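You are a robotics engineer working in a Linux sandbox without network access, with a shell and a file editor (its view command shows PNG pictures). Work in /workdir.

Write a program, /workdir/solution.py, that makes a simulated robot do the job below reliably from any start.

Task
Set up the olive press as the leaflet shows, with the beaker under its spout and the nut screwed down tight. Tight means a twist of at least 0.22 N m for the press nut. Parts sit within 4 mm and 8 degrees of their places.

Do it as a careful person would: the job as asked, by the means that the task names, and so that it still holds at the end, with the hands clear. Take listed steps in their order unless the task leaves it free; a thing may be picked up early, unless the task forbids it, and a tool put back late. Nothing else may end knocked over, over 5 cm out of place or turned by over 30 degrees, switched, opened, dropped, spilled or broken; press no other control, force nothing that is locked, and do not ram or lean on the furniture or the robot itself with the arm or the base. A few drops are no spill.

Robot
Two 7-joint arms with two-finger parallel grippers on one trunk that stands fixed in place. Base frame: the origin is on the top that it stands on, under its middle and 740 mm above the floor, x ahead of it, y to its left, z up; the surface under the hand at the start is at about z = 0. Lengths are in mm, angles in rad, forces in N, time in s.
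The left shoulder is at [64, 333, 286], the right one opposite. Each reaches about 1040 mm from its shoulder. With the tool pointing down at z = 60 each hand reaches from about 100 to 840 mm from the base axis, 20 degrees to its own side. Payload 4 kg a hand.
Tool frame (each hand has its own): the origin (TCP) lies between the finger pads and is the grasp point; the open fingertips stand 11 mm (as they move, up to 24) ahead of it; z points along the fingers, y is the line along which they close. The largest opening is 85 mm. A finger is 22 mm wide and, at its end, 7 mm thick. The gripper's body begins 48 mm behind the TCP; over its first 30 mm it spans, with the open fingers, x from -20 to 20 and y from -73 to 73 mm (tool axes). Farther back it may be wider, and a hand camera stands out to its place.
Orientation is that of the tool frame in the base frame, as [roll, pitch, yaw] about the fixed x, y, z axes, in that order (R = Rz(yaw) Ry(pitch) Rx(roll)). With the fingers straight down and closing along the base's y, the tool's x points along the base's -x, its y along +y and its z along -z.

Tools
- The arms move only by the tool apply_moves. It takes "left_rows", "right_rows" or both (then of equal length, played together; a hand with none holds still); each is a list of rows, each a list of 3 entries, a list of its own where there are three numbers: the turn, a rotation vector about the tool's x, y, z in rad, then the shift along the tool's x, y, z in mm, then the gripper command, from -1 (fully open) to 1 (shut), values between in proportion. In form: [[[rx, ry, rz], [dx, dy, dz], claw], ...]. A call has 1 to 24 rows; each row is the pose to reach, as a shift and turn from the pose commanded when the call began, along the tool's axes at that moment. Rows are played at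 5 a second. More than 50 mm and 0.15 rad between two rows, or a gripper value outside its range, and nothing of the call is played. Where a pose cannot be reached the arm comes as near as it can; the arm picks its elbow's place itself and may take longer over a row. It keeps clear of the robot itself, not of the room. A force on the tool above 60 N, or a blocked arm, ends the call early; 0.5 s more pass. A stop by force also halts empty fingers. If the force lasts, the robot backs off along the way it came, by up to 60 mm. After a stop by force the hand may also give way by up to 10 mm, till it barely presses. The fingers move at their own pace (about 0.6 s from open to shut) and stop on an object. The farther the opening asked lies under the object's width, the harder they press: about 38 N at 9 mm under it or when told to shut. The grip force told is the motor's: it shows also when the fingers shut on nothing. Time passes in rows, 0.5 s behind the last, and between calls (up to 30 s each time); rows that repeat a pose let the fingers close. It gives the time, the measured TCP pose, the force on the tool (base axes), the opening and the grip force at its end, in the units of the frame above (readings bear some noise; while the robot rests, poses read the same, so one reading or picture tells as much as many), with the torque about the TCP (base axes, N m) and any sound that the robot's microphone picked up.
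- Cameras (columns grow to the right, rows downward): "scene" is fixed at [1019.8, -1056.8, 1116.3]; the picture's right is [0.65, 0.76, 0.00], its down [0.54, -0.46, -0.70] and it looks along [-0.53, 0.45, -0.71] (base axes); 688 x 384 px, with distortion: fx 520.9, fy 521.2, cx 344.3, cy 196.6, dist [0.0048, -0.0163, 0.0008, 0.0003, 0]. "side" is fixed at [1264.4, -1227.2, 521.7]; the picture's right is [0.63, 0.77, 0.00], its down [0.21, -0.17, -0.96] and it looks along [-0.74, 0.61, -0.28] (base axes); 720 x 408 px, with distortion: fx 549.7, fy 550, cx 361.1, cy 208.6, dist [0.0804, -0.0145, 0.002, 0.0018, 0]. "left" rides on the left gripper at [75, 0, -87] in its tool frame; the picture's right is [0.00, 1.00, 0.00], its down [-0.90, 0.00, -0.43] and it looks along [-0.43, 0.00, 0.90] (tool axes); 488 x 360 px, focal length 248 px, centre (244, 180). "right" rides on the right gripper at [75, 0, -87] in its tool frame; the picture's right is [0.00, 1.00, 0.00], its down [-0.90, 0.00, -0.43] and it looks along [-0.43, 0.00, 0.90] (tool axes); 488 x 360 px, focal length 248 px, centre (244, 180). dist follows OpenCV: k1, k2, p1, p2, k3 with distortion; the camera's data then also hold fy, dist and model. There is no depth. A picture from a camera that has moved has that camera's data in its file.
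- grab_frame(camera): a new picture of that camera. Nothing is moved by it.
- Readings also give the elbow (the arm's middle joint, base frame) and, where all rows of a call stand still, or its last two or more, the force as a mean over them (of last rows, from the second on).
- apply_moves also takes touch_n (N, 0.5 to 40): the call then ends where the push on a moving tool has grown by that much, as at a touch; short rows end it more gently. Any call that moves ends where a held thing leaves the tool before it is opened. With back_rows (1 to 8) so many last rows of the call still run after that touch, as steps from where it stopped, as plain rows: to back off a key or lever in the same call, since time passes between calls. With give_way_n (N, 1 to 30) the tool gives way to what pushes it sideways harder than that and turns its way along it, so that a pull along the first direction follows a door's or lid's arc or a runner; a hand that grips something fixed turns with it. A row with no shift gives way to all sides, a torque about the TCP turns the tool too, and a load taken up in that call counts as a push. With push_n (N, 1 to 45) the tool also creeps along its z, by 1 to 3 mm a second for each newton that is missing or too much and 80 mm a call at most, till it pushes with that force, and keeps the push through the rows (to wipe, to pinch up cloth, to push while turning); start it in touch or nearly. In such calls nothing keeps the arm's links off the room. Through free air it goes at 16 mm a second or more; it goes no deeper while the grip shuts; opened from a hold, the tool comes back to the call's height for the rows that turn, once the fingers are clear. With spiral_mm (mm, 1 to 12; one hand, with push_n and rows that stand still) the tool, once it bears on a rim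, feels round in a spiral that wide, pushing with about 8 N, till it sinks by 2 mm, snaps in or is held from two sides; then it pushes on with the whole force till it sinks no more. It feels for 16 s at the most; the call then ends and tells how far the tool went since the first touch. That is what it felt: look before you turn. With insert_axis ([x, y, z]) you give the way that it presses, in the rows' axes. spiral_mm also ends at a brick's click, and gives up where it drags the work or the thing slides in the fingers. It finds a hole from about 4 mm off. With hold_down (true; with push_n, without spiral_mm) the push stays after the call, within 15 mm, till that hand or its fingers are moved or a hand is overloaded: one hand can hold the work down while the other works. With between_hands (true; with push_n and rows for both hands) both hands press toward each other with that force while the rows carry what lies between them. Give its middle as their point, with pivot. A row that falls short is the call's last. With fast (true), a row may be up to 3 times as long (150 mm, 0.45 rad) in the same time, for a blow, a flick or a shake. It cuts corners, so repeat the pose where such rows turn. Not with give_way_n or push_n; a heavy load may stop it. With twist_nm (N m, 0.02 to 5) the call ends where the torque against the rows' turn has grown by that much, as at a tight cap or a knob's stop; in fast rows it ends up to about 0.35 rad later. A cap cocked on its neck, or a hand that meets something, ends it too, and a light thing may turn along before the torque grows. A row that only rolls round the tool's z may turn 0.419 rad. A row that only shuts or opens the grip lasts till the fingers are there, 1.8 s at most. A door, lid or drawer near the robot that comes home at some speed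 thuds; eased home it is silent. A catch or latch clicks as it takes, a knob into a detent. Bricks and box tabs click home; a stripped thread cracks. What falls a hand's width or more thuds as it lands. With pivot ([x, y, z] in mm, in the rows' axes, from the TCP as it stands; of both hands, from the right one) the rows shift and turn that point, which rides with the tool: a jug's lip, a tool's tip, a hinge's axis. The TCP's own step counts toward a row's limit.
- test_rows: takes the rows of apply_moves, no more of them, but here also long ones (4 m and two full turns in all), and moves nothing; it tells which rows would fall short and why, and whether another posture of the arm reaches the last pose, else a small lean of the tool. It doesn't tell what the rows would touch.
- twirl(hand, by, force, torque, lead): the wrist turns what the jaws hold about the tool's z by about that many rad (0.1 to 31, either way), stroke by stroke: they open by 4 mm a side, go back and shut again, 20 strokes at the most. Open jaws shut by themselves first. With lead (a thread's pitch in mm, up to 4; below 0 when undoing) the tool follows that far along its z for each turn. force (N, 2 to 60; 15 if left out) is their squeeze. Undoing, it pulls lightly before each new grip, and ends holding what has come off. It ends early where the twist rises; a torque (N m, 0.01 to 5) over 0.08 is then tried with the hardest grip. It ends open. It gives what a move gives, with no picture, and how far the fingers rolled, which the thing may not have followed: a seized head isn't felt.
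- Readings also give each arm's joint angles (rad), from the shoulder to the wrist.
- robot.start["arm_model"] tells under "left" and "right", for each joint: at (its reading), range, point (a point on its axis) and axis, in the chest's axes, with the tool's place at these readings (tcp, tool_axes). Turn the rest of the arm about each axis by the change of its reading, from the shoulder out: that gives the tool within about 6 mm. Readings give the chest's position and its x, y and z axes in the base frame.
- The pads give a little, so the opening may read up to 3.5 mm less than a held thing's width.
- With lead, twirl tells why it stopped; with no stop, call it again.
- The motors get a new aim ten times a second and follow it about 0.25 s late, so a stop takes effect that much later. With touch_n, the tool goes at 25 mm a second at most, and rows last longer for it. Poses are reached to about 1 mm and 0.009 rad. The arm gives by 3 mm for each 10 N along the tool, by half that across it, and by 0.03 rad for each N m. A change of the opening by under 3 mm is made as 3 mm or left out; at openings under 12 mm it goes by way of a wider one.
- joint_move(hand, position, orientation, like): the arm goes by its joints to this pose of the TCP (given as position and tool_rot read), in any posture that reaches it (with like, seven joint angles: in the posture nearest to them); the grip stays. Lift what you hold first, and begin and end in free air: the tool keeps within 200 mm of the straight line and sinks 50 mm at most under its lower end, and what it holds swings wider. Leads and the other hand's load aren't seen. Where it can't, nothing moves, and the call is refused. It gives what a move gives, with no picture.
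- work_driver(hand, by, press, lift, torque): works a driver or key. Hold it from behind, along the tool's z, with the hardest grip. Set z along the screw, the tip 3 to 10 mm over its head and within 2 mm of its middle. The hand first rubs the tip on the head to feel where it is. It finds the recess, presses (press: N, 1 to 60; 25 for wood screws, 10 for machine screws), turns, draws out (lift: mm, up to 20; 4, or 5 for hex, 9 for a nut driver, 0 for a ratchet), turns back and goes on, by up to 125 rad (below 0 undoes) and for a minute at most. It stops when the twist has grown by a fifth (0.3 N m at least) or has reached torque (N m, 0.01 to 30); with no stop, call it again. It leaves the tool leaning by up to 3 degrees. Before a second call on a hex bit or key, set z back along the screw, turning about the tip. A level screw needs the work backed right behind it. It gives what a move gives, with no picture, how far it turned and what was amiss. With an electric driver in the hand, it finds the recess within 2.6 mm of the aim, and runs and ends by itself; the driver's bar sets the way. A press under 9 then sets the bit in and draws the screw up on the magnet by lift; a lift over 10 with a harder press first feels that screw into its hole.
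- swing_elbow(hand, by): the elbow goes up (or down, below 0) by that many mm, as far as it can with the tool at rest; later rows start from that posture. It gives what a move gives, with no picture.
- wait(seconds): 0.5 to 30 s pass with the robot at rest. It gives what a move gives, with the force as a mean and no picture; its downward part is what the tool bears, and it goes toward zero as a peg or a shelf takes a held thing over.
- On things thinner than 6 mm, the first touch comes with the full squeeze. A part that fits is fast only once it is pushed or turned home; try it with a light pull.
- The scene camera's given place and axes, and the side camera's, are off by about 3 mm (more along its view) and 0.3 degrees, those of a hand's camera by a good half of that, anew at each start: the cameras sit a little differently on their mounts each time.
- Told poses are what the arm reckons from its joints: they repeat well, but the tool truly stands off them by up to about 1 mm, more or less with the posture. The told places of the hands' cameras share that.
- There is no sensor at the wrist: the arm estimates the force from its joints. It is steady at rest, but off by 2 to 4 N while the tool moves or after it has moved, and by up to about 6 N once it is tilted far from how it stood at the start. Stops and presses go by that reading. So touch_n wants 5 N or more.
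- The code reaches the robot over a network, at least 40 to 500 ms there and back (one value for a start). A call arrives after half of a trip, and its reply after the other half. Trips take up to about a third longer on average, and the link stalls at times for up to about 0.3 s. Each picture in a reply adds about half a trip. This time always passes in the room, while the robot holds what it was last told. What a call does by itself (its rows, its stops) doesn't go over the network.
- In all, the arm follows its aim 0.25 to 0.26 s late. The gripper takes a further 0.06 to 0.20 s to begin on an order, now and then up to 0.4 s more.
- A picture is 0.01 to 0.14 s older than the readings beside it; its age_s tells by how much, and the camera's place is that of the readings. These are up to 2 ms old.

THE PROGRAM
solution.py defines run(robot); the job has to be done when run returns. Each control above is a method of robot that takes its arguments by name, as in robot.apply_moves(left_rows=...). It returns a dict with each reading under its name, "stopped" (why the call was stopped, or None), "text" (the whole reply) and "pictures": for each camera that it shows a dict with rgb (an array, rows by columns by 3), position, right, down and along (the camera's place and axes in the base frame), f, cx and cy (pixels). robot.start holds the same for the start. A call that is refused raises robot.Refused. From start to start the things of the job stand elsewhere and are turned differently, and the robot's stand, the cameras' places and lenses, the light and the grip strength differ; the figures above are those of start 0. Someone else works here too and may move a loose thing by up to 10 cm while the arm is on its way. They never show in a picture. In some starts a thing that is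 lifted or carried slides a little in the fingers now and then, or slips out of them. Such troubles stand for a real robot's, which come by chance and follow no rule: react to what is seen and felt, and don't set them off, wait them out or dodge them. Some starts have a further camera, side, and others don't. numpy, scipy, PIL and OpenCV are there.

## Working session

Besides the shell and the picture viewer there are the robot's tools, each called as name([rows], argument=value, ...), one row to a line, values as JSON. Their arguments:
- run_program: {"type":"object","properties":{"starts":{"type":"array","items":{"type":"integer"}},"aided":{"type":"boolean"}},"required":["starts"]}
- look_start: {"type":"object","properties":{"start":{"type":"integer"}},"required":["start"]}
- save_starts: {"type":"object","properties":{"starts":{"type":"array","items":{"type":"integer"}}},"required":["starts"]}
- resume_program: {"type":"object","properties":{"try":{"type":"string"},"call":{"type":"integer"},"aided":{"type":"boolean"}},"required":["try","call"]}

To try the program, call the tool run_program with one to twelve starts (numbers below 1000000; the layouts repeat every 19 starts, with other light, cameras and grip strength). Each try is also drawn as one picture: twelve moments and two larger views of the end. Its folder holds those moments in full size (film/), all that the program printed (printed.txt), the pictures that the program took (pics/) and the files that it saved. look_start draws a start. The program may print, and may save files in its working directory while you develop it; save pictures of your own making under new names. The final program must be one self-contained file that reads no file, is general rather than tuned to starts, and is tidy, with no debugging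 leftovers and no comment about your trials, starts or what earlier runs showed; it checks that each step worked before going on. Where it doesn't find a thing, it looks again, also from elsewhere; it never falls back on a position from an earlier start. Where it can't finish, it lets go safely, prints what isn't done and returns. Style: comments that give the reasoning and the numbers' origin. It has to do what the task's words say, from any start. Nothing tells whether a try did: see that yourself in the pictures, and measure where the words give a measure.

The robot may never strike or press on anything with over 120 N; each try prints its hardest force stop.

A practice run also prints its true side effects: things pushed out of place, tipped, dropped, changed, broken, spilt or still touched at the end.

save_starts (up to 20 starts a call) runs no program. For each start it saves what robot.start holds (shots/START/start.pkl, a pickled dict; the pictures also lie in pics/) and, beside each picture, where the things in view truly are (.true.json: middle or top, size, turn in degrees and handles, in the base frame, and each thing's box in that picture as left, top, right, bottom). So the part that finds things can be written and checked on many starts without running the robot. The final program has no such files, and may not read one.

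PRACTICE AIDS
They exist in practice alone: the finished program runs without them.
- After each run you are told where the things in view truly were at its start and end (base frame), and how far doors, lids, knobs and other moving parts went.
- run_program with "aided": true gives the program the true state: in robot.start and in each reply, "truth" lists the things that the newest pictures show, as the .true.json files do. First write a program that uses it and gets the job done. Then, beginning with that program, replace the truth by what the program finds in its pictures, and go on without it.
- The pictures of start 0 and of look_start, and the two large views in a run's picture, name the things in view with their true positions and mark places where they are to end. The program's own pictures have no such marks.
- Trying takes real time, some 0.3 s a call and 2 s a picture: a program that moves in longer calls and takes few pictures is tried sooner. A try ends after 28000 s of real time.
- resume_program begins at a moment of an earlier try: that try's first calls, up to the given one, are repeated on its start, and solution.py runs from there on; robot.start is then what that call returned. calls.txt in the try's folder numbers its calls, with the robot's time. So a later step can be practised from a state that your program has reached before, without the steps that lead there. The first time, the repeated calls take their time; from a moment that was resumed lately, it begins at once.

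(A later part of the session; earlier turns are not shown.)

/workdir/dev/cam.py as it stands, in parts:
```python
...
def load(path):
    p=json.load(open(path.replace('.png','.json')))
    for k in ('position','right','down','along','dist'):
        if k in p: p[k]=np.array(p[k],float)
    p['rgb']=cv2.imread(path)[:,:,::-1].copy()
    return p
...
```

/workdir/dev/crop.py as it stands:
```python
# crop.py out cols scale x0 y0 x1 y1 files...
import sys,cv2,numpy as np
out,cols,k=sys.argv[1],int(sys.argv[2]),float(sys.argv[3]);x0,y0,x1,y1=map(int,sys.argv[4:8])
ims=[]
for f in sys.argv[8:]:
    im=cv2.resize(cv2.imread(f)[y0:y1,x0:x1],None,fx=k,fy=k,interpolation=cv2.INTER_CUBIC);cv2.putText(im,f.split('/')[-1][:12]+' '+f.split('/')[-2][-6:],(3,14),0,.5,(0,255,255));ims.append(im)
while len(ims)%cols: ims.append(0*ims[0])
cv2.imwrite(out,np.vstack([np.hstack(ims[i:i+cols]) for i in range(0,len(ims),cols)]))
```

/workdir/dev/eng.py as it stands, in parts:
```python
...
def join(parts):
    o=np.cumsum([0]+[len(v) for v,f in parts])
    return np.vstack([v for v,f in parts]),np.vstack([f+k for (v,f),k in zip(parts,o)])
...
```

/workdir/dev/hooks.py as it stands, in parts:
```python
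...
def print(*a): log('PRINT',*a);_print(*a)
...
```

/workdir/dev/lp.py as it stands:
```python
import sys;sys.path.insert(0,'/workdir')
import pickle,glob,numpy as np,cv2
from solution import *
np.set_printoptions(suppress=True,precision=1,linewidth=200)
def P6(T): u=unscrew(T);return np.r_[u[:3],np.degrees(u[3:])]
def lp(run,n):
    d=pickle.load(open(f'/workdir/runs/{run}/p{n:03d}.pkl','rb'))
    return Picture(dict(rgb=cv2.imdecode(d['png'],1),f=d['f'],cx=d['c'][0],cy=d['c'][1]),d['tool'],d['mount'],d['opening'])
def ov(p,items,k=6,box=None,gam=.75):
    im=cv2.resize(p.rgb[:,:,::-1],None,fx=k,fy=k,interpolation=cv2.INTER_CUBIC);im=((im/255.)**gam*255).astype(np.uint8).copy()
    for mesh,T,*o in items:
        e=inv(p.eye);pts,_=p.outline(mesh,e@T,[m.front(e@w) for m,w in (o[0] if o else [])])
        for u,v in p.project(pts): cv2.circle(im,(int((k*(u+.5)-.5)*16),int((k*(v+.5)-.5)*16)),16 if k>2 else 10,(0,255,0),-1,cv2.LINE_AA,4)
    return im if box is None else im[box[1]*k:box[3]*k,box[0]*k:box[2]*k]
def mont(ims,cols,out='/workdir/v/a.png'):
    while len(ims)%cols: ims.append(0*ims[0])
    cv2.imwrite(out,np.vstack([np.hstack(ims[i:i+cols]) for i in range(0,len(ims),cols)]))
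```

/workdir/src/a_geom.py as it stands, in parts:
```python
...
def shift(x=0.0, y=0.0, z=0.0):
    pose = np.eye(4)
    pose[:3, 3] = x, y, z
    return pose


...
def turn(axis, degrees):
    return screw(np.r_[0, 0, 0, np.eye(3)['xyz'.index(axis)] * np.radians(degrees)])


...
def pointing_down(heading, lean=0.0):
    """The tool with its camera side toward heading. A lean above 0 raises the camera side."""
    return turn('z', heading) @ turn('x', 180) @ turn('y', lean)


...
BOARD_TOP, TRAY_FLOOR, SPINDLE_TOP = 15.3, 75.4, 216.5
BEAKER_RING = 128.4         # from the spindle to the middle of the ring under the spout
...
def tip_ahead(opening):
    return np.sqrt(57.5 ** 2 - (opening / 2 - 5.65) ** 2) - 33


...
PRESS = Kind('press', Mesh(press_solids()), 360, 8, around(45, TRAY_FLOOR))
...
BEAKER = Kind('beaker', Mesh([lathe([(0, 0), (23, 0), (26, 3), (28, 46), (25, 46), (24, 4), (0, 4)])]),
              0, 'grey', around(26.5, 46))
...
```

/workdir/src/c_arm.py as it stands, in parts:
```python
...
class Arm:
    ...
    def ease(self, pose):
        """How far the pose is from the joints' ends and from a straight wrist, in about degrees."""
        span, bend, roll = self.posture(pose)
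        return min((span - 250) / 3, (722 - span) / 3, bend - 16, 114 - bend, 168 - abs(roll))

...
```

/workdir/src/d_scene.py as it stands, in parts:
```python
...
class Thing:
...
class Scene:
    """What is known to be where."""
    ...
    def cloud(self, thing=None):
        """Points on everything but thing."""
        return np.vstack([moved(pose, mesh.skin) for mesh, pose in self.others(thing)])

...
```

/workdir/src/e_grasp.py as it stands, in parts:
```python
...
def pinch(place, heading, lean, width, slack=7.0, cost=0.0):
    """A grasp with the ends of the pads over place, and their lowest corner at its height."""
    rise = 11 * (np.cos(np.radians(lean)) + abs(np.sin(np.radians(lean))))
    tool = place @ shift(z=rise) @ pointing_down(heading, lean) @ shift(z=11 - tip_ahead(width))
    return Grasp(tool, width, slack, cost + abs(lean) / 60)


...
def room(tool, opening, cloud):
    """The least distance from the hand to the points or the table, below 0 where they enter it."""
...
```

```bash
cd /workdir; export OMP_NUM_THREADS=1; export PYTHONPATH=$PYTHONPATH:dev; python3 - <<'E'
from lp import *
import types
st=pickle.load(open('/workdir/shots/0/start.pkl','rb'));rb=types.SimpleNamespace(start=st);arms=[Arm(rb,'right'),Arm(rb,'left')]
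for py in(-300,-350):
  P=shift(245,py);sc=Scene();sc.things=[Thing(PRESS,P),Thing(BEAKER,P@shift(BEAKER_RING,0,15))];cloud=sc.cloud();gap=24
  for th in range(-180,180,15):
    line=[]
    for z in(0,23):
      aside=P@shift(z=TRAY_FLOOR+z)@turn('z',th);rim=aside@shift(np.sqrt(57**2-144)-1,0,11)
      options = [rim @ pointing_down(heading, lean) @ shift(11 if heading == 0 else -11, 0, -tip_ahead(gap)) for heading, lean in ((0, 0), (0, -15), (180, 15), (180, 30))]
      for a in arms: line.append(a.name[0]+' '+' '.join('%4d/%2d'%(a.ease(t),room(t,gap,cloud)) for t in options))
    print(py,'%4d'%th,' | '.join(line[:3]))
E
grep -h "inspect mat" runs/019_start53/log.txt runs/019_start49/log.txt | cut -c1-120 | head -8; sed -n '/STATE 1/,/no arm/p' runs/019_start49/log.txt | grep -v test: | cut -c1-200;  sed -n '/STATE 1/,/no arm/p' runs/019_start51/log.txt | grep -v test: | cut -c1-200
```

```text
-300 -180 r  -22/-13  -40/-22  -40/-22  -49/-22 | l   22/-13   26/-22   26/-22   28/-22 | r  -16/-13  -33/-22  -33/-22  -43/-22
-300 -165 r  -22/-11  -41/-22  -41/-22  -50/-22 | l   16/-11   13/-22   13/-22    8/-22 | r  -16/-12  -33/-22  -33/-22  -43/-22
-300 -150 r  -21/-10  -36/-22  -36/-22  -42/-22 | l   11/-10    1/-22    1/-22   -9/-22 | r  -15/-10  -29/-22  -29/-22  -37/-22
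-300 -135 r  -18/ 2  -28/ 0  -28/-3  -30/-3 | l    6/ 2   -9/ 0   -9/-3  -25/-3 | r  -13/ 4  -23/ 9  -23/ 9  -25/-3
-300 -120 r  -14/ 2  -19/ 0  -19/-3  -15/ 0 | l    1/ 2  -18/ 0  -18/-3  -38/ 0 | r   -9/ 4  -14/20  -14/17  -12/16
-300 -105 r  -10/ 2   -9/ 0   -9/-3   -1/-1 | l   -1/ 2  -25/ 0  -25/-3  -48/-1 | r   -5/ 4   -4/20   -4/17    1/16
-300  -90 r   -6/ 3    0/ 5    0/-3    5/ 0 | l   -3/ 3  -30/ 5  -30/-3  -54/ 0 | r   -1/ 4    4/20    4/17    8/19
-300  -75 r   -1/ 2   10/ 0   10/-3    5/-1 | l   -4/ 2  -31/ 0  -31/-3  -56/-1 | r    2/ 4   13/20   13/17    7/16
-300  -60 r    2/ 2   18/ 0   14/-3    4/ 0 | l   -3/ 2  -30/ 0  -30/-3  -55/ 0 | r    6/ 4   21/20   16/17    5/16
-300  -45 r    6/ 2   25/ 0    9/-3    1/-3 | l   -1/ 2  -26/ 0  -26/-3  -49/-3 | r   10/ 4   28/20   10/17    2/16
-300  -30 r    9/ 3   29/ 5    3/-3   -1/ 0 | l    1/ 3  -20/ 5  -20/-3  -40/ 0 | r   12/ 4   33/20    4/17    0/18
-300  -15 r   11/ 3   30/ 0   -2/-3   -5/-3 | l    5/ 3  -11/ 0  -11/-3  -28/-3 | r   14/ 4   35/20   -1/17   -4/16
-300    0 r   12/ 4   31/ 5   -8/-3   -9/ 0 | l   10/ 4    0/ 5    0/-3  -12/ 0 | r   15/ 4   36/20   -8/17   -9/17
-300   15 r   12/ 3   31/ 0   -9/-3  -10/-3 | l   15/ 3   11/ 0   11/-3    5/-3 | r   16/ 4   36/20   -9/17  -10/16
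-300   30 r   11/ 3   30/ 5   -3/-3   -6/ 0 | l   21/ 3   24/ 5   24/-3   24/ 0 | r   15/ 4   35/20   -3/17   -5/18
-300   45 r    9/ 2   29/ 0    2/-3   -2/-3 | l   26/ 2   37/ 0   37/-3   40/-3 | r   13/ 4   34/20    3/17   -1/16
-300   60 r    6/ 3   26/ 0    7/-3    0/ 0 | l   31/ 3   33/ 0   33/-3   25/ 0 | r   10/ 4   29/20    9/17    1/16
-300   75 r    3/ 2   20/ 0   13/-3    3/-1 | l   22/ 2   25/ 0   25/-3   11/-1 | r    7/ 4   23/20   15/17    5/16
-300   90 r    0/ 3   12/ 5   12/-3    5/ 0 | l    6/ 3   15/ 5   20/-3    0/ 0 | r    3/ 4   15/20   15/17    7/19
-300  105 r   -5/ 3    2/ 0    2/-3    5/-1 | l  -10/ 3   -9/ 0   18/-3  -10/-1 | r    0/ 4    6/20    6/17    8/16
-300  120 r   -9/ 2   -6/ 0   -6/-3    1/ 0 | l    3/ 2   11/ 0   19/-3   -3/ 0 | r   -4/ 4   -2/20   -2/17    4/16
-300  135 r  -14/ 3  -17/ 0  -17/-3  -12/-3 | l   19/ 3   24/ 0   24/-3    9/-3 | r   -8/ 4  -12/20  -12/17   -9/16
-300  150 r  -17/ 3  -26/ 5  -26/-3  -26/ 0 | l   32/ 3   31/ 5   31/-3   23/ 0 | r  -12/ 4  -21/14  -21/14  -22/ 4
-300  165 r  -20/-6  -35/-16  -35/-16  -40/-16 | l   27/-6   39/-16   39/-16   37/-16 | r  -15/-7  -28/-15  -28/-15  -34/-16
-350 -180 r  -22/-13  -41/-22  -41/-22  -50/-22 | l    6/-13   10/-22   10/-22   11/-22 | r  -17/-13  -33/-22  -33/-22  -43/-22
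-350 -165 r  -21/-11  -36/-22  -36/-22  -42/-22 | l    0/-11   -2/-22   -2/-22   -7/-22 | r  -15/-11  -29/-22  -29/-22  -36/-22
-350 -150 r  -18/ 2  -28/ 5  -28/-3  -29/-1 | l   -4/ 2  -15/ 5  -15/-3  -26/-1 | r  -13/ 4  -23/ 8  -23/ 8  -25/-3
-350 -135 r  -15/ 2  -19/ 0  -19/-3  -15/-3 | l   -9/ 2  -26/ 0  -26/-3  -42/-3 | r   -9/ 4  -14/20  -14/17  -12/16
-350 -120 r  -10/ 2   -9/ 0   -9/-3   -1/ 0 | l  -14/ 2  -35/ 0  -35/-3  -55/ 0 | r   -5/ 4   -4/20   -4/17    1/16
-350 -105 r   -6/ 2    0/ 0    0/-3    5/-1 | l  -17/ 2  -42/ 0  -42/-3  -64/-1 | r   -1/ 4    4/20    4/17    8/16
-350  -90 r   -1/ 3    9/ 5    9/-3    5/ 0 | l  -19/ 3  -46/ 5  -46/-3  -70/ 0 | r    2/ 4   13/20   13/17    7/19
-350  -75 r    2/ 2   18/ 0   14/-3    3/-1 | l  -20/ 2  -47/ 0  -47/-3  -72/-1 | r    6/ 4   21/20   16/17    5/16
-350  -60 r    5/ 2   25/ 0    9/-3    1/ 0 | l  -19/ 2  -46/ 0  -46/-3  -70/ 0 | r    9/ 4   28/20   10/17    2/16
-350  -45 r    8/ 2   29/ 0    3/-3   -1/-3 | l  -17/ 2  -42/ 0  -42/-3  -64/-3 | r   12/ 4   33/20    4/17   -1/16
-350  -30 r   10/ 3   30/ 5   -2/-3   -5/ 0 | l  -14/ 3  -35/ 5  -35/-3  -55/ 0 | r   14/ 4   35/20   -1/17   -5/18
-350  -15 r   11/ 3   31/ 0   -8/-3   -9/-3 | l  -10/ 3  -26/ 0  -26/-3  -42/-3 | r   15/ 4   36/20   -8/17   -9/16
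-350    0 r   11/ 4   31/ 5   -9/-3  -10/ 0 | l   -5/ 4  -15/ 5  -15/-3  -26/ 0 | r   15/ 4   36/20   -9/17  -10/17
-350   15 r   10/ 3   30/ 0   -3/-3   -6/-3 | l    0/ 3   -3/ 0   -3/-3   -8/-3 | r   14/ 4   35/20   -3/17   -5/16
-350   30 r    9/ 3   29/ 5    2/-3   -2/ 0 | l    6/ 3    9/ 5    9/-3   11/ 0 | r   13/ 4   34/20    3/17   -1/18
-350   45 r    6/ 2   26/ 0    8/-3    0/-3 | l   11/ 2   22/ 0   22/-3   31/-3 | r   10/ 4   29/20    9/17    1/16
-350   60 r    2/ 3   19/ 0   13/-3    3/ 0 | l   16/ 3   34/ 0   34/-3   28/ 0 | r    7/ 4   22/20   15/17    5/16
-350   75 r   -1/ 2   11/ 0   11/-3    5/-1 | l   19/ 2   31/ 0   31/-3   14/-1 | r    3/ 4   14/20   14/17    7/16
-350   90 r   -5/ 3    2/ 5    2/-3    5/ 0 | l    4/ 3   12/ 5   26/-3    1/ 0 | r    0/ 4    6/20    6/17    8/19
-350  105 r  -10/ 3   -7/ 0   -7/-3    1/-1 | l  -11/ 3  -11/ 0   24/-3   -5/-1 | r   -5/ 4   -3/20   -3/17    4/16
-350  120 r  -14/ 2  -17/ 0  -17/-3  -13/ 0 | l    4/ 2   11/ 0   25/-3    1/ 0 | r   -9/ 4  -12/20  -12/17   -9/16
-350  135 r  -18/ 3  -27/ 0  -27/-3  -27/-3 | l   19/ 3   31/ 0   31/-3   13/-3 | r  -12/ 4  -21/11  -21/11  -23/ 3
-350  150 r  -21/-8  -35/-18  -35/-18  -40/-19 | l   16/-8   34/-18   34/-18   27/-19 | r  -15/-9  -28/-17  -28/-17  -35/-19
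-350  165 r  -22/-13  -40/-22  -40/-22  -49/-22 | l   11/-13   22/-22   22/-22   31/-22 | r  -16/-13  -33/-22  -33/-22  -43/-22
[144 280s]   inspect mat fresh [ -7.7   4.3  75.3   0.1  -0.1 150. ] misfit 8.8 share [100 100 100 100 100] 
[158 308s]   inspect mat fresh [ 1.1  1.7 75.3  0.   0.   0. ] misfit 2.0 share [95 95 96 96 95] 
[207 407s]   inspect mat fresh [ 8.6  3.  98.5  0.   0.1 15.2] misfit 9.1 share [97 97 97 97 97] 
[219 430s]   inspect mat fresh [ 0.8 -2.  98.7  0.2 -0.1  0.1] misfit 2.3 share [96 96 95 95 95] 
[166 339s]   inspect mat fresh [ -9.2   2.1  75.4  -0.2   0.1 165. ] misfit 9.5 share [ 99 100  99  99  99] 
[181 359s]   inspect mat fresh [ -9.7   3.1  75.6  -0.3   0.3 165. ] misfit 10.3 share [ 98 100 100 100 100] 
[203 382s]   inspect mat fresh [ -9.7   3.5  75.7  -0.4   0.3 165. ] misfit 10.4 share [100 100 100 100 100] 
[224 405s]   inspect mat fresh [-10.4   3.5  75.7  -0.4   0.3 165. ] misfit 11.1 share [100 100 100 100 100] 
[119 238s] STATE 1
[123 248s] plan mat left at [ 424.4 -496.7   -0.1] lean 45 room 20.0/4.8 ease 12/23
[130 266s]     l 18 {'touch_n': 9.0} [ 386.9 -488.9   45.3] F [-1.2  1.1 -1. ] el [278. -10. 404.] w 48.4 0.1 stopped in row 18 (left hand): the force on the tool changed by as muc
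[130 266s] PRINT Setback: the left arm did not arrive (stopped in row 18 (left hand): the force on the tool changed by as much as was asked; the commanded pose now lies on the row's line, as far along
[140 283s] plan mat right at [ 415.1 -683.2    0.1] lean -45 room 20.0/4.9 ease 38/27
[150 304s]   held [ 5.1  2.1  4.1  6.6 -1.9 -0.2] share [65 79 82 81 82] w 35.2
[154 313s]   held [ 4.7  1.8  3.2  3.  -1.8 -4.4] share [81 93 94 96 95] w 35.2
[158 326s]   held [ 4.7  1.8  3.2  2.9 -1.9 -4.7] share [94 94 95 95 95] w 35.2
[160 330s]     r 8 {'touch_n': 9.0} [ 198.9 -280.4  113.5] F [0.8 1.1 0.9] el [ 203. -153.  640.] w 35.2 26.6 stopped in row 8 (right hand): the force on the tool changed by as muc
[166 339s]   inspect mat fresh [ -9.2   2.1  75.4  -0.2   0.1 165. ] misfit 9.5 share [ 99 100  99  99  99] 
[177 348s] PRINT Setback: no arm can push the mat home.
[115 218s] STATE 1
[116 218s] plan mat right at [ 429.5 -686.    -0.2] lean -45 room 19.3/4.9 ease 36/26
[126 237s]   held [ 1.2 -0.2  0.4  0.2 -0.3 -1.5] share [60 61 57 57 61] w 36.4
[127 239s]     r 23  [ 420.5 -623.9  135. ] F [ 1.2 -3.8 -0.8] el [ 357. -478.  544.] w 0.0 23.3 stopped in row 5 (right hand): the held thing left the tool; the comma
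[127 239s] PRINT Setback: the right arm did not arrive (stopped in row 5 (right hand): the held thing left the tool; the commanded pose is now the measured one).
[140 255s]   review 2 {'gone': [('basket half', [245.0, -553.0])], 'new': [('basket half', [244.0, -507.0, -0.0]), ('mat', [429.0, -673.0, 0.0])]}
[141 255s] plan mat right at [ 415.5 -521.2    0.1] lean -45 room 20.0/4.9 ease 38/26
[148 274s]     r 7 {'touch_n': 18.0} [ 404.  -485.6   57.5] F [-0.3 -0.1  2.2] el [ 398. -426.  518.] w 0.0 18.6 stopped in row 7 (right hand): the held thing left the tool; the comma
[148 274s] PRINT Setback: the right arm did not arrive (stopped in row 7 (right hand): the held thing left the tool; the commanded pose is now the measured one).
[160 289s]   review 2 {'new': [('mat', [416.0, -521.0, -0.0])]}
[161 289s] plan mat right at [ 428.8 -673.6    0.3] lean -45 room 15.1/4.9 ease 36/26
[170 308s]   held [ 0.6 -0.4  0.2 -0.3  1.  -1. ] share [62 62 65 65 64] w 37.2
[174 317s]   held [ 4.7  1.7  3.9  2.7 -0.3 -3.8] share [48 95 95 95 95] w 35.2
[178 330s]   held [ 4.7  1.6  3.7  2.6 -0.2 -4.1] share [94 94 94 94 95] w 35.2
[180 334s]     r 8 {'touch_n': 9.0} [ 200.1 -280.   113.7] F [-0.7 -0.3  1.6] el [ 292. -200.  612.] w 35.2 27.5 stopped in row 8 (right hand): the force on the tool changed by as muc
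[186 343s]   inspect mat fresh [ -8.3   2.3  75.6  -0.2   0.1 165.1] misfit 8.7 share [98 98 99 99 99] 
[196 350s] PRINT Setback: no arm can push the mat home.
```

```bash
cd /workdir; for r in runs/01[3789]_*; do echo "== $r"; sed -n '/STATE 1/,/STATE 3/p' $r/log.txt | grep -E "held|plan mat|left the" | cut -c1-150 | sed 's/at \[.*\] lean/lean/; s/room.*//' | sed -E 's/^\[([0-9]+) [0-9]+s\] +/\1 /; s/share \[.* ([0-9]+)\]/s\1/' | tr -s ' '; done; python3 dev/crop.py v/a.png 3 0.7 250 100 976 620 runs/019_start51/o126_held.jpg runs/019_start51/o170_held.jpg runs/019_start51/o174_held.jpg runs/019_start49/o150_held.jpg runs/018_start45/o177_held.jpg runs/018_start45/o216_held.jpg
```

```text
== runs/013_start1
116 plan mat right lean -45 
127 held [ 1. -1.2 0.9 -0.6 1.5 2.1] s95 n 277 w 38.4
130 held [ 0.9 -1.2 1.1 -0.5 1.5 2.2] s94 n 277 w 38.4
135 held [ 0.9 -1.1 0.8 -0.4 1.4 2.4] s94 n 267 w 38.4
155 plan mat right lean -45 
166 held [ 3.6 2.6 1. 4.9 1.6 -3.9] s94 n 283 w 36.8
170 held [ 3.8 2.6 0.7 5.2 1.5 -3.8] s93 n 278 w 36.8
175 held [ 6.4 2.5 2.2 5.5 -1. -1.5] s95 n 258 w 35.2
417 held [-1.9 -0. -0.2 -0.2 0.2 0.5] s97 n 127 w 23.9
420 held [-2. -0.1 -0.1 -0.3 0.1 0.4] s99 n 126 w 23.9
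425 held [-2. -0.1 -0.3 -0.4 0.2 0.3] s95 n 102 w 23.9
445 held [-1.1 -0.1 0.4 -0.3 0.5 0.2] s94 n 126 w 23.9
448 held [-1.2 -0.1 0.4 -0.4 0.4 0.2] s90 n 126 w 23.9
452 held [-0.9 -0.1 -0.2 -0.3 0.8 0.2] s92 n 126 w 23.9
472 held [-1.6 0.1 1.4 -0. -0.4 0.3] s98 n 125 w 23.9
476 held [-1.1 0.1 0.4 0.3 -0.8 0.1] s88 n 127 w 23.9
480 held [ 0.3 0. 0.1 0. -0.8 0.1] s95 n 128 w 23.9
502 held [ 0. -0. 0.1 -0.2 0.2 -0.2] s91 n 339 w 31.5
506 held [-0.1 0.1 0.1 -0. 0.4 -0.2] s94 n 339 w 31.5
510 held [-0.1 0. 0.2 -0.1 0.2 -0.3] s93 n 308 w 31.5
531 held [-0.1 -0. -0.7 -0.3 -0.1 0.3] s93 n 321 w 34.0
535 held [ 0.3 -0. -1.2 -0.2 -0.3 0.2] s93 n 321 w 34.0
539 held [ 0.3 -0. -1.2 -0.3 -0.2 0.2] s93 n 320 w 34.0
542 held [ 0.3 -0.1 -1. -0.4 -0.7 0.5] s92 n 319 w 34.0
550 held [ 0.1 0. -1.1 -0.1 -0. 0.5] s92 n 321 w 34.0
== runs/013_start2
123 plan mat right lean -45 
135 held [ 2. -0.4 0.8 -1.7 -0.1 2.1] s92 n 273 w 36.4
139 held [ 2. -0.5 1.1 -1.7 -0.1 2.1] s94 n 275 w 36.4
144 held [ 2.2 -0.5 0.6 -2. -0.2 2.2] s90 n 267 w 36.4
164 plan mat right lean -45 
175 held [ 0.3 -0.9 -0.5 0.1 -0.2 -0.1] s96 n 270 w 38.1
178 held [ 0.2 -1. -0.6 0. -0.2 -0.5] s90 n 271 w 38.1
183 held [ 0.5 -0.9 -0.8 0.3 -0.2 -0.2] s91 n 268 w 38.1
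447 held [-0.8 -0.1 0.1 -0.3 -0.8 -0. ] s98 n 129 w 24.0
452 held [-1.5 0. 1.3 -0.1 3. -0.1] s97 n 125 w 24.0
457 held [-0.1 -0. 1.2 -0.2 2. 0.1] s99 n 94 w 24.0
481 held [ 1.8 -0. -0.8 -0.1 -4. 0.9] s97 n 130 w 24.0
485 held [ 0.1 -0. -0.8 -0.1 -1. 0.3] s98 n 128 w 24.0
489 held [ 0.2 0.1 -0.9 0.1 -0.9 0.4] s95 n 127 w 24.0
510 r 6 [348.5 -22.1 66.3] F [1.7 0.8 0.2] Mz 0.25 el [ 325. -173. 572.] w 0.0 34.1 stopped in row 6 (right hand): the held thing left 
525 held [-1.5 0.2 0.2 0.6 0.3 -0.5] s98 n 127 w 24.0
529 held [-1.5 -0.1 0.4 -0.3 -0.1 0. ] s94 n 128 w 24.0
533 held [-1.2 0.1 -0.2 -0. 0.2 -0.1] s95 n 128 w 24.0
553 held [-0.2 -0. -0.4 -0.2 -0.2 0. ] s92 n 345 w 31.6
557 held [-0.1 0. -0.8 -0. 0. 0. ] s93 n 344 w 31.6
561 held [-0.1 -0. -0.6 -0.1 -0.2 0.2] s94 n 316 w 31.6
581 held [ 0.1 0.1 0.3 0.2 -0.2 -0.1] s92 n 328 w 34.0
585 held [-0.1 0. 0.6 -0.1 -0.6 -0.1] s94 n 326 w 34.0
589 held [-0.2 0. 0.6 -0.1 -0.7 -0.1] s94 n 325 w 34.0
592 held [ 0.5 -0.1 -0.1 -0.4 -0.6 -0.2] s91 n 329 w 34.0
600 held [ 0. -0.1 -0.3 -0.2 0.6 -0.3] s95 n 329 w 34.0
== runs/013_start8
== runs/017_start41
127 plan mat left lean 45 
138 held [-3.3 -1.8 8.4 -3.6 -5.8 -8. ] s79 w 35.6
142 held [-2.7 -2.2 7.6 -3.3 -8.1 -7.4] s78 w 34.9
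147 held [-4.3 -1.5 4. -2.1 -3.7 -3.9] s100 w 34.9
170 plan mat right lean -45 
180 held [ 0.3 0. 0.3 -1.1 -0.2 2.4] s89 w 37.7
184 held [ 0.5 0. 0.3 -1. -0.1 2.4] s92 w 37.7
189 held [ 0.4 0.2 -0.1 -1.1 -0.1 2.9] s91 w 37.7
== runs/017_start43
110 plan mat right lean -45 
120 held [-0.1 -0.2 -0.2 0. -0.1 -0.3] s96 w 38.8
124 held [-0.3 -0.2 -0.1 0.1 0.1 -0.5] s92 w 38.8
129 held [-0.1 -0.4 -0.4 0.1 0.4 -0.6] s90 w 38.8
149 plan mat right lean -45 
159 held [ 1. -0.8 0.2 -0.8 -0.2 1.9] s92 w 38.4
163 held [ 1.1 -1.1 0.3 -0.9 -0.3 1.7] s90 w 38.4
168 held [ 1.1 -1.1 -0. -1. -0.6 2. ] s93 w 38.4
== runs/018_start45
134 plan mat right lean -45 
145 held [ 0. 0. -0. 0. 0. 0.] s54 w 36.0
167 plan mat right lean -45 
177 held [ 2.2 -1.9 1.9 -2.1 -3.4 3. ] s97 w 37.5
182 held [ 2.2 -1.8 2. -2.1 -3.3 3. ] s96 w 37.5
186 held [ 2.3 -1.8 2. -2. -3.3 3.2] s94 w 37.5
206 plan mat right lean -45 
216 held [ 3. -1.7 1.5 -2.2 -4.3 1.5] s94 w 37.5
219 held [ 2.9 -1.8 1.3 -2.3 -4.5 1.5] s93 w 37.5
223 held [ 3.1 -1.7 1.3 -2.2 -4.2 1.5] s94 w 37.5
== runs/018_start48
117 plan mat left lean 45 
128 held [-2.8 -0.7 2.5 -2.1 -0.5 -2.2] s100 w 36.0
132 held [-4.4 -2.2 3.5 -5.1 0.4 -6.1] s96 w 35.2
136 held [-4.1 -2.1 3.2 -3.9 0.2 -5. ] s100 w 34.8
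== runs/019_start49
123 plan mat left lean 45 
140 plan mat right lean -45 
150 held [ 5.1 2.1 4.1 6.6 -1.9 -0.2] s82 w 35.2
154 held [ 4.7 1.8 3.2 3. -1.8 -4.4] s95 w 35.2
158 held [ 4.7 1.8 3.2 2.9 -1.9 -4.7] s95 w 35.2
== runs/019_start50
116 plan mat right lean -45 
126 held [ 1.2 1.2 0.9 0.6 -0.1 -1.9] s90 w 37.9
129 held [ 1.3 1.2 1.1 0.4 0.4 -1.6] s85 w 37.9
133 held [ 1.4 1. 0.9 0.1 0.1 -1.8] s91 w 37.9
== runs/019_start51
116 plan mat right lean -45 
126 held [ 1.2 -0.2 0.4 0.2 -0.3 -1.5] s61 w 36.4
127 r 23 [ 420.5 -623.9 135. ] F [ 1.2 -3.8 -0.8] el [ 357. -478. 544.] w 0.0 23.3 stopped in row 5 (right hand): the held thing left th
127 PRINT Setback: the right arm did not arrive (stopped in row 5 (right hand): the held thing left the tool; the commanded pose is now the mea
141 plan mat right lean -45 
148 r 7 {'touch_n': 18.0} [ 404. -485.6 57.5] F [-0.3 -0.1 2.2] el [ 398. -426. 518.] w 0.0 18.6 stopped in row 7 (right hand): the he
148 PRINT Setback: the right arm did not arrive (stopped in row 7 (right hand): the held thing left the tool; the commanded pose is now the mea
161 plan mat right lean -45 
170 held [ 0.6 -0.4 0.2 -0.3 1. -1. ] s64 w 37.2
174 held [ 4.7 1.7 3.9 2.7 -0.3 -3.8] s95 w 35.2
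178 held [ 4.7 1.6 3.7 2.6 -0.2 -4.1] s95 w 35.2
== runs/019_start52
123 plan mat right lean -45 
134 held [ 0.5 -0.6 0.1 0.1 -0.3 -1. ] s91 w 37.5
137 held [ 0.6 -0.7 0.2 -0.1 -0.3 -0.9] s96 w 37.5
141 held [ 0.7 -0.9 0.1 -0.3 -0.4 -1.1] s93 w 37.5
== runs/019_start53
116 plan mat left lean 45 
128 held [-1.1 0.2 0.5 -0.2 -0.3 -1.6] s100 w 36.8
132 held [-1.4 0.3 0.7 -0. -0. -1.5] s100 w 36.8
136 held [-1.6 0.4 0.8 0.1 0.2 -1.5] s100 w 36.8
162 plan mat right lean -45 
182 plan mat right lean -45 
192 held [ 0.1 1. -0.3 0.5 0.1 0.7] s93 w 37.9
195 held [ 0.1 1.2 -0.3 0.7 0.1 0.9] s95 w 37.9
199 held [ 0. 1.3 -0.3 0.7 0.1 1. ] s94 w 37.9
== runs/019_start54
110 plan mat right lean -45 
119 held [ 0.8 0.8 0.3 0.4 0.1 -1.3] s94 w 38.4
123 held [ 1. 0.9 0.4 0.3 0.3 -1.2] s96 w 38.4
127 held [ 1. 0.7 0.9 -0.5 3.4 -0.9] s94 w 38.0
```

View /workdir/v/a.png

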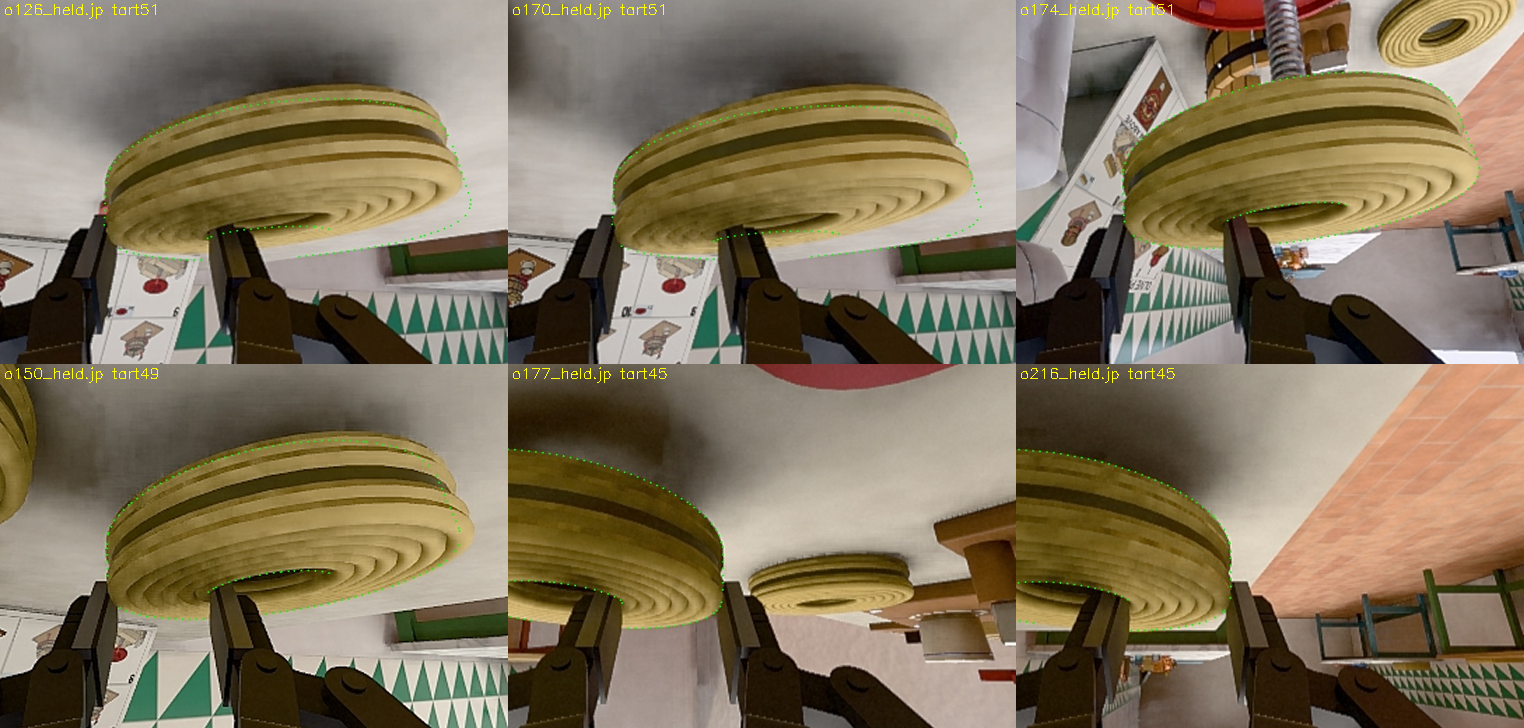

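```bash
cd /workdir; export OMP_NUM_THREADS=1; export PYTHONPATH=$PYTHONPATH:dev; python3 - <<'E'
from lp import *
P=np.eye(4);cloud=PRESS.mesh.skin;ang=np.linspace(0,2*np.pi,24);cloud=np.vstack([cloud]+[np.c_[6.8*np.cos(ang),6.8*np.sin(ang),np.full(24,z)] for z in np.arange(76,212,2.)])
cloud=cloud[(norm(cloud[:,:2],axis=1)<8)]
for lean in (15,20,25,30,35,40,45):
  for depth in (3,5,9):
    a=np.radians(lean);h=21-depth
    s1=-h*np.tan(a);s2=min(22*np.cos(a),h/np.tan(a));ch=s2-s1;mid=(s1+s2)/2;face=np.sqrt(21**2-ch**2/4);w=57-face
    pc=11*np.cos(a)-11*np.sin(a)   # pad centre from lowest corner
    out=[]
    for sg in(1,-1):
      best=(-99,)
      for r in (9,10.5,11.5):
       for th in range(0,70,10):
        # heading 90: camera toward +y; lean>0 raises the camera => hand leans to -y, s=+y
        g=pinch(shift((57+face)/2,sg*(pc-mid),depth),90,sg*lean,w)
        tool=shift(r*np.cos(np.radians(th)),-sg*r*np.sin(np.radians(th)),TRAY_FLOOR)@g.tool
        rm=min(room(shift(z=z)@tool,w+4,cloud) for z in(0,40))
        best=max(best,(round(min(rm,14.2-r),1),round(rm,1),r,th))
      out.append(tuple(map(float,best)))
    phi=np.arcsin(ch/42);wedge=(np.tan(a)+(0 if s2<h/np.tan(a) else 1/np.tan(a)))*np.tan(phi)/2
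    print(lean,depth,'face %.1f w %.1f off %.1f wedge %.2f'%(face,w,pc-mid,wedge),out)
E
```

```text
15 3 face 16.5 w 40.5 off -0.4 wedge 0.11 [(-2.4, -2.4, 11.5, 60.0), (-2.4, -2.4, 11.5, 60.0)]
15 5 face 16.7 w 40.3 off -0.7 wedge 0.10 [(-2.1, -2.1, 11.5, 60.0), (-2.1, -2.1, 11.5, 60.0)]
15 9 face 17.1 w 39.9 off -1.2 wedge 0.10 [(-1.8, -1.8, 11.5, 60.0), (-1.8, -1.8, 11.5, 60.0)]
20 3 face 16.0 w 41.0 off -0.5 wedge 0.15 [(-0.2, -0.2, 11.5, 50.0), (-0.2, -0.2, 11.5, 50.0)]
20 5 face 16.3 w 40.7 off -0.9 wedge 0.15 [(0.1, 0.1, 11.5, 50.0), (0.1, 0.1, 11.5, 50.0)]
20 9 face 16.9 w 40.1 off -1.6 wedge 0.14 [(0.7, 0.7, 11.5, 50.0), (0.7, 0.7, 11.5, 50.0)]
25 3 face 15.5 w 41.5 off -0.5 wedge 0.21 [(1.1, 1.1, 11.5, 40.0), (1.1, 1.1, 11.5, 40.0)]
25 5 face 15.9 w 41.1 off -0.9 wedge 0.20 [(1.6, 1.6, 11.5, 40.0), (1.6, 1.6, 11.5, 40.0)]
25 9 face 16.7 w 40.3 off -1.9 wedge 0.18 [(2.7, 2.7, 11.5, 40.0), (2.7, 2.7, 11.5, 40.0)]
30 3 face 15.0 w 42.0 off -0.3 wedge 0.28 [(1.9, 1.9, 11.5, 40.0), (2.1, 2.1, 11.5, 30.0)]
30 5 face 15.5 w 41.5 off -0.9 wedge 0.26 [(2.7, 2.7, 11.5, 30.0), (2.7, 2.7, 11.5, 30.0)]
30 9 face 16.5 w 40.5 off -2.0 wedge 0.23 [(3.0, 3.0, 10.5, 40.0), (3.0, 3.0, 10.5, 40.0)]
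35 3 face 14.4 w 42.6 off -0.0 wedge 0.37 [(2.5, 2.5, 11.5, 30.0), (2.5, 2.5, 11.5, 30.0)]
35 5 face 15.1 w 41.9 off -0.7 wedge 0.34 [(2.7, 3.5, 11.5, 20.0), (2.7, 3.5, 11.5, 20.0)]
35 9 face 16.7 w 40.3 off -1.7 wedge 0.82 [(3.7, 4.3, 10.5, 20.0), (3.7, 4.3, 10.5, 20.0)]
40 3 face 13.6 w 43.4 off 0.5 wedge 0.49 [(2.6, 2.6, 11.5, 20.0), (2.6, 2.6, 11.5, 20.0)]
40 5 face 14.6 w 42.4 off -0.4 wedge 0.44 [(3.0, 3.0, 10.5, 10.0), (3.0, 3.0, 10.5, 10.0)]
40 9 face 17.1 w 39.9 off -0.8 wedge 0.72 [(3.9, 3.9, 9.0, 10.0), (3.9, 3.9, 9.0, 10.0)]
45 3 face 12.6 w 44.4 off 1.2 wedge 0.66 [(2.2, 2.2, 11.5, 0.0), (2.2, 2.2, 11.5, 0.0)]
45 5 face 13.9 w 43.1 off 0.2 wedge 0.57 [(2.7, 3.5, 11.5, 0.0), (2.7, 3.5, 11.5, 0.0)]
45 9 face 17.2 w 39.8 off 0.0 wedge 0.70 [(4.4, 4.4, 9.0, 0.0), (4.4, 4.4, 9.0, 0.0)]
```

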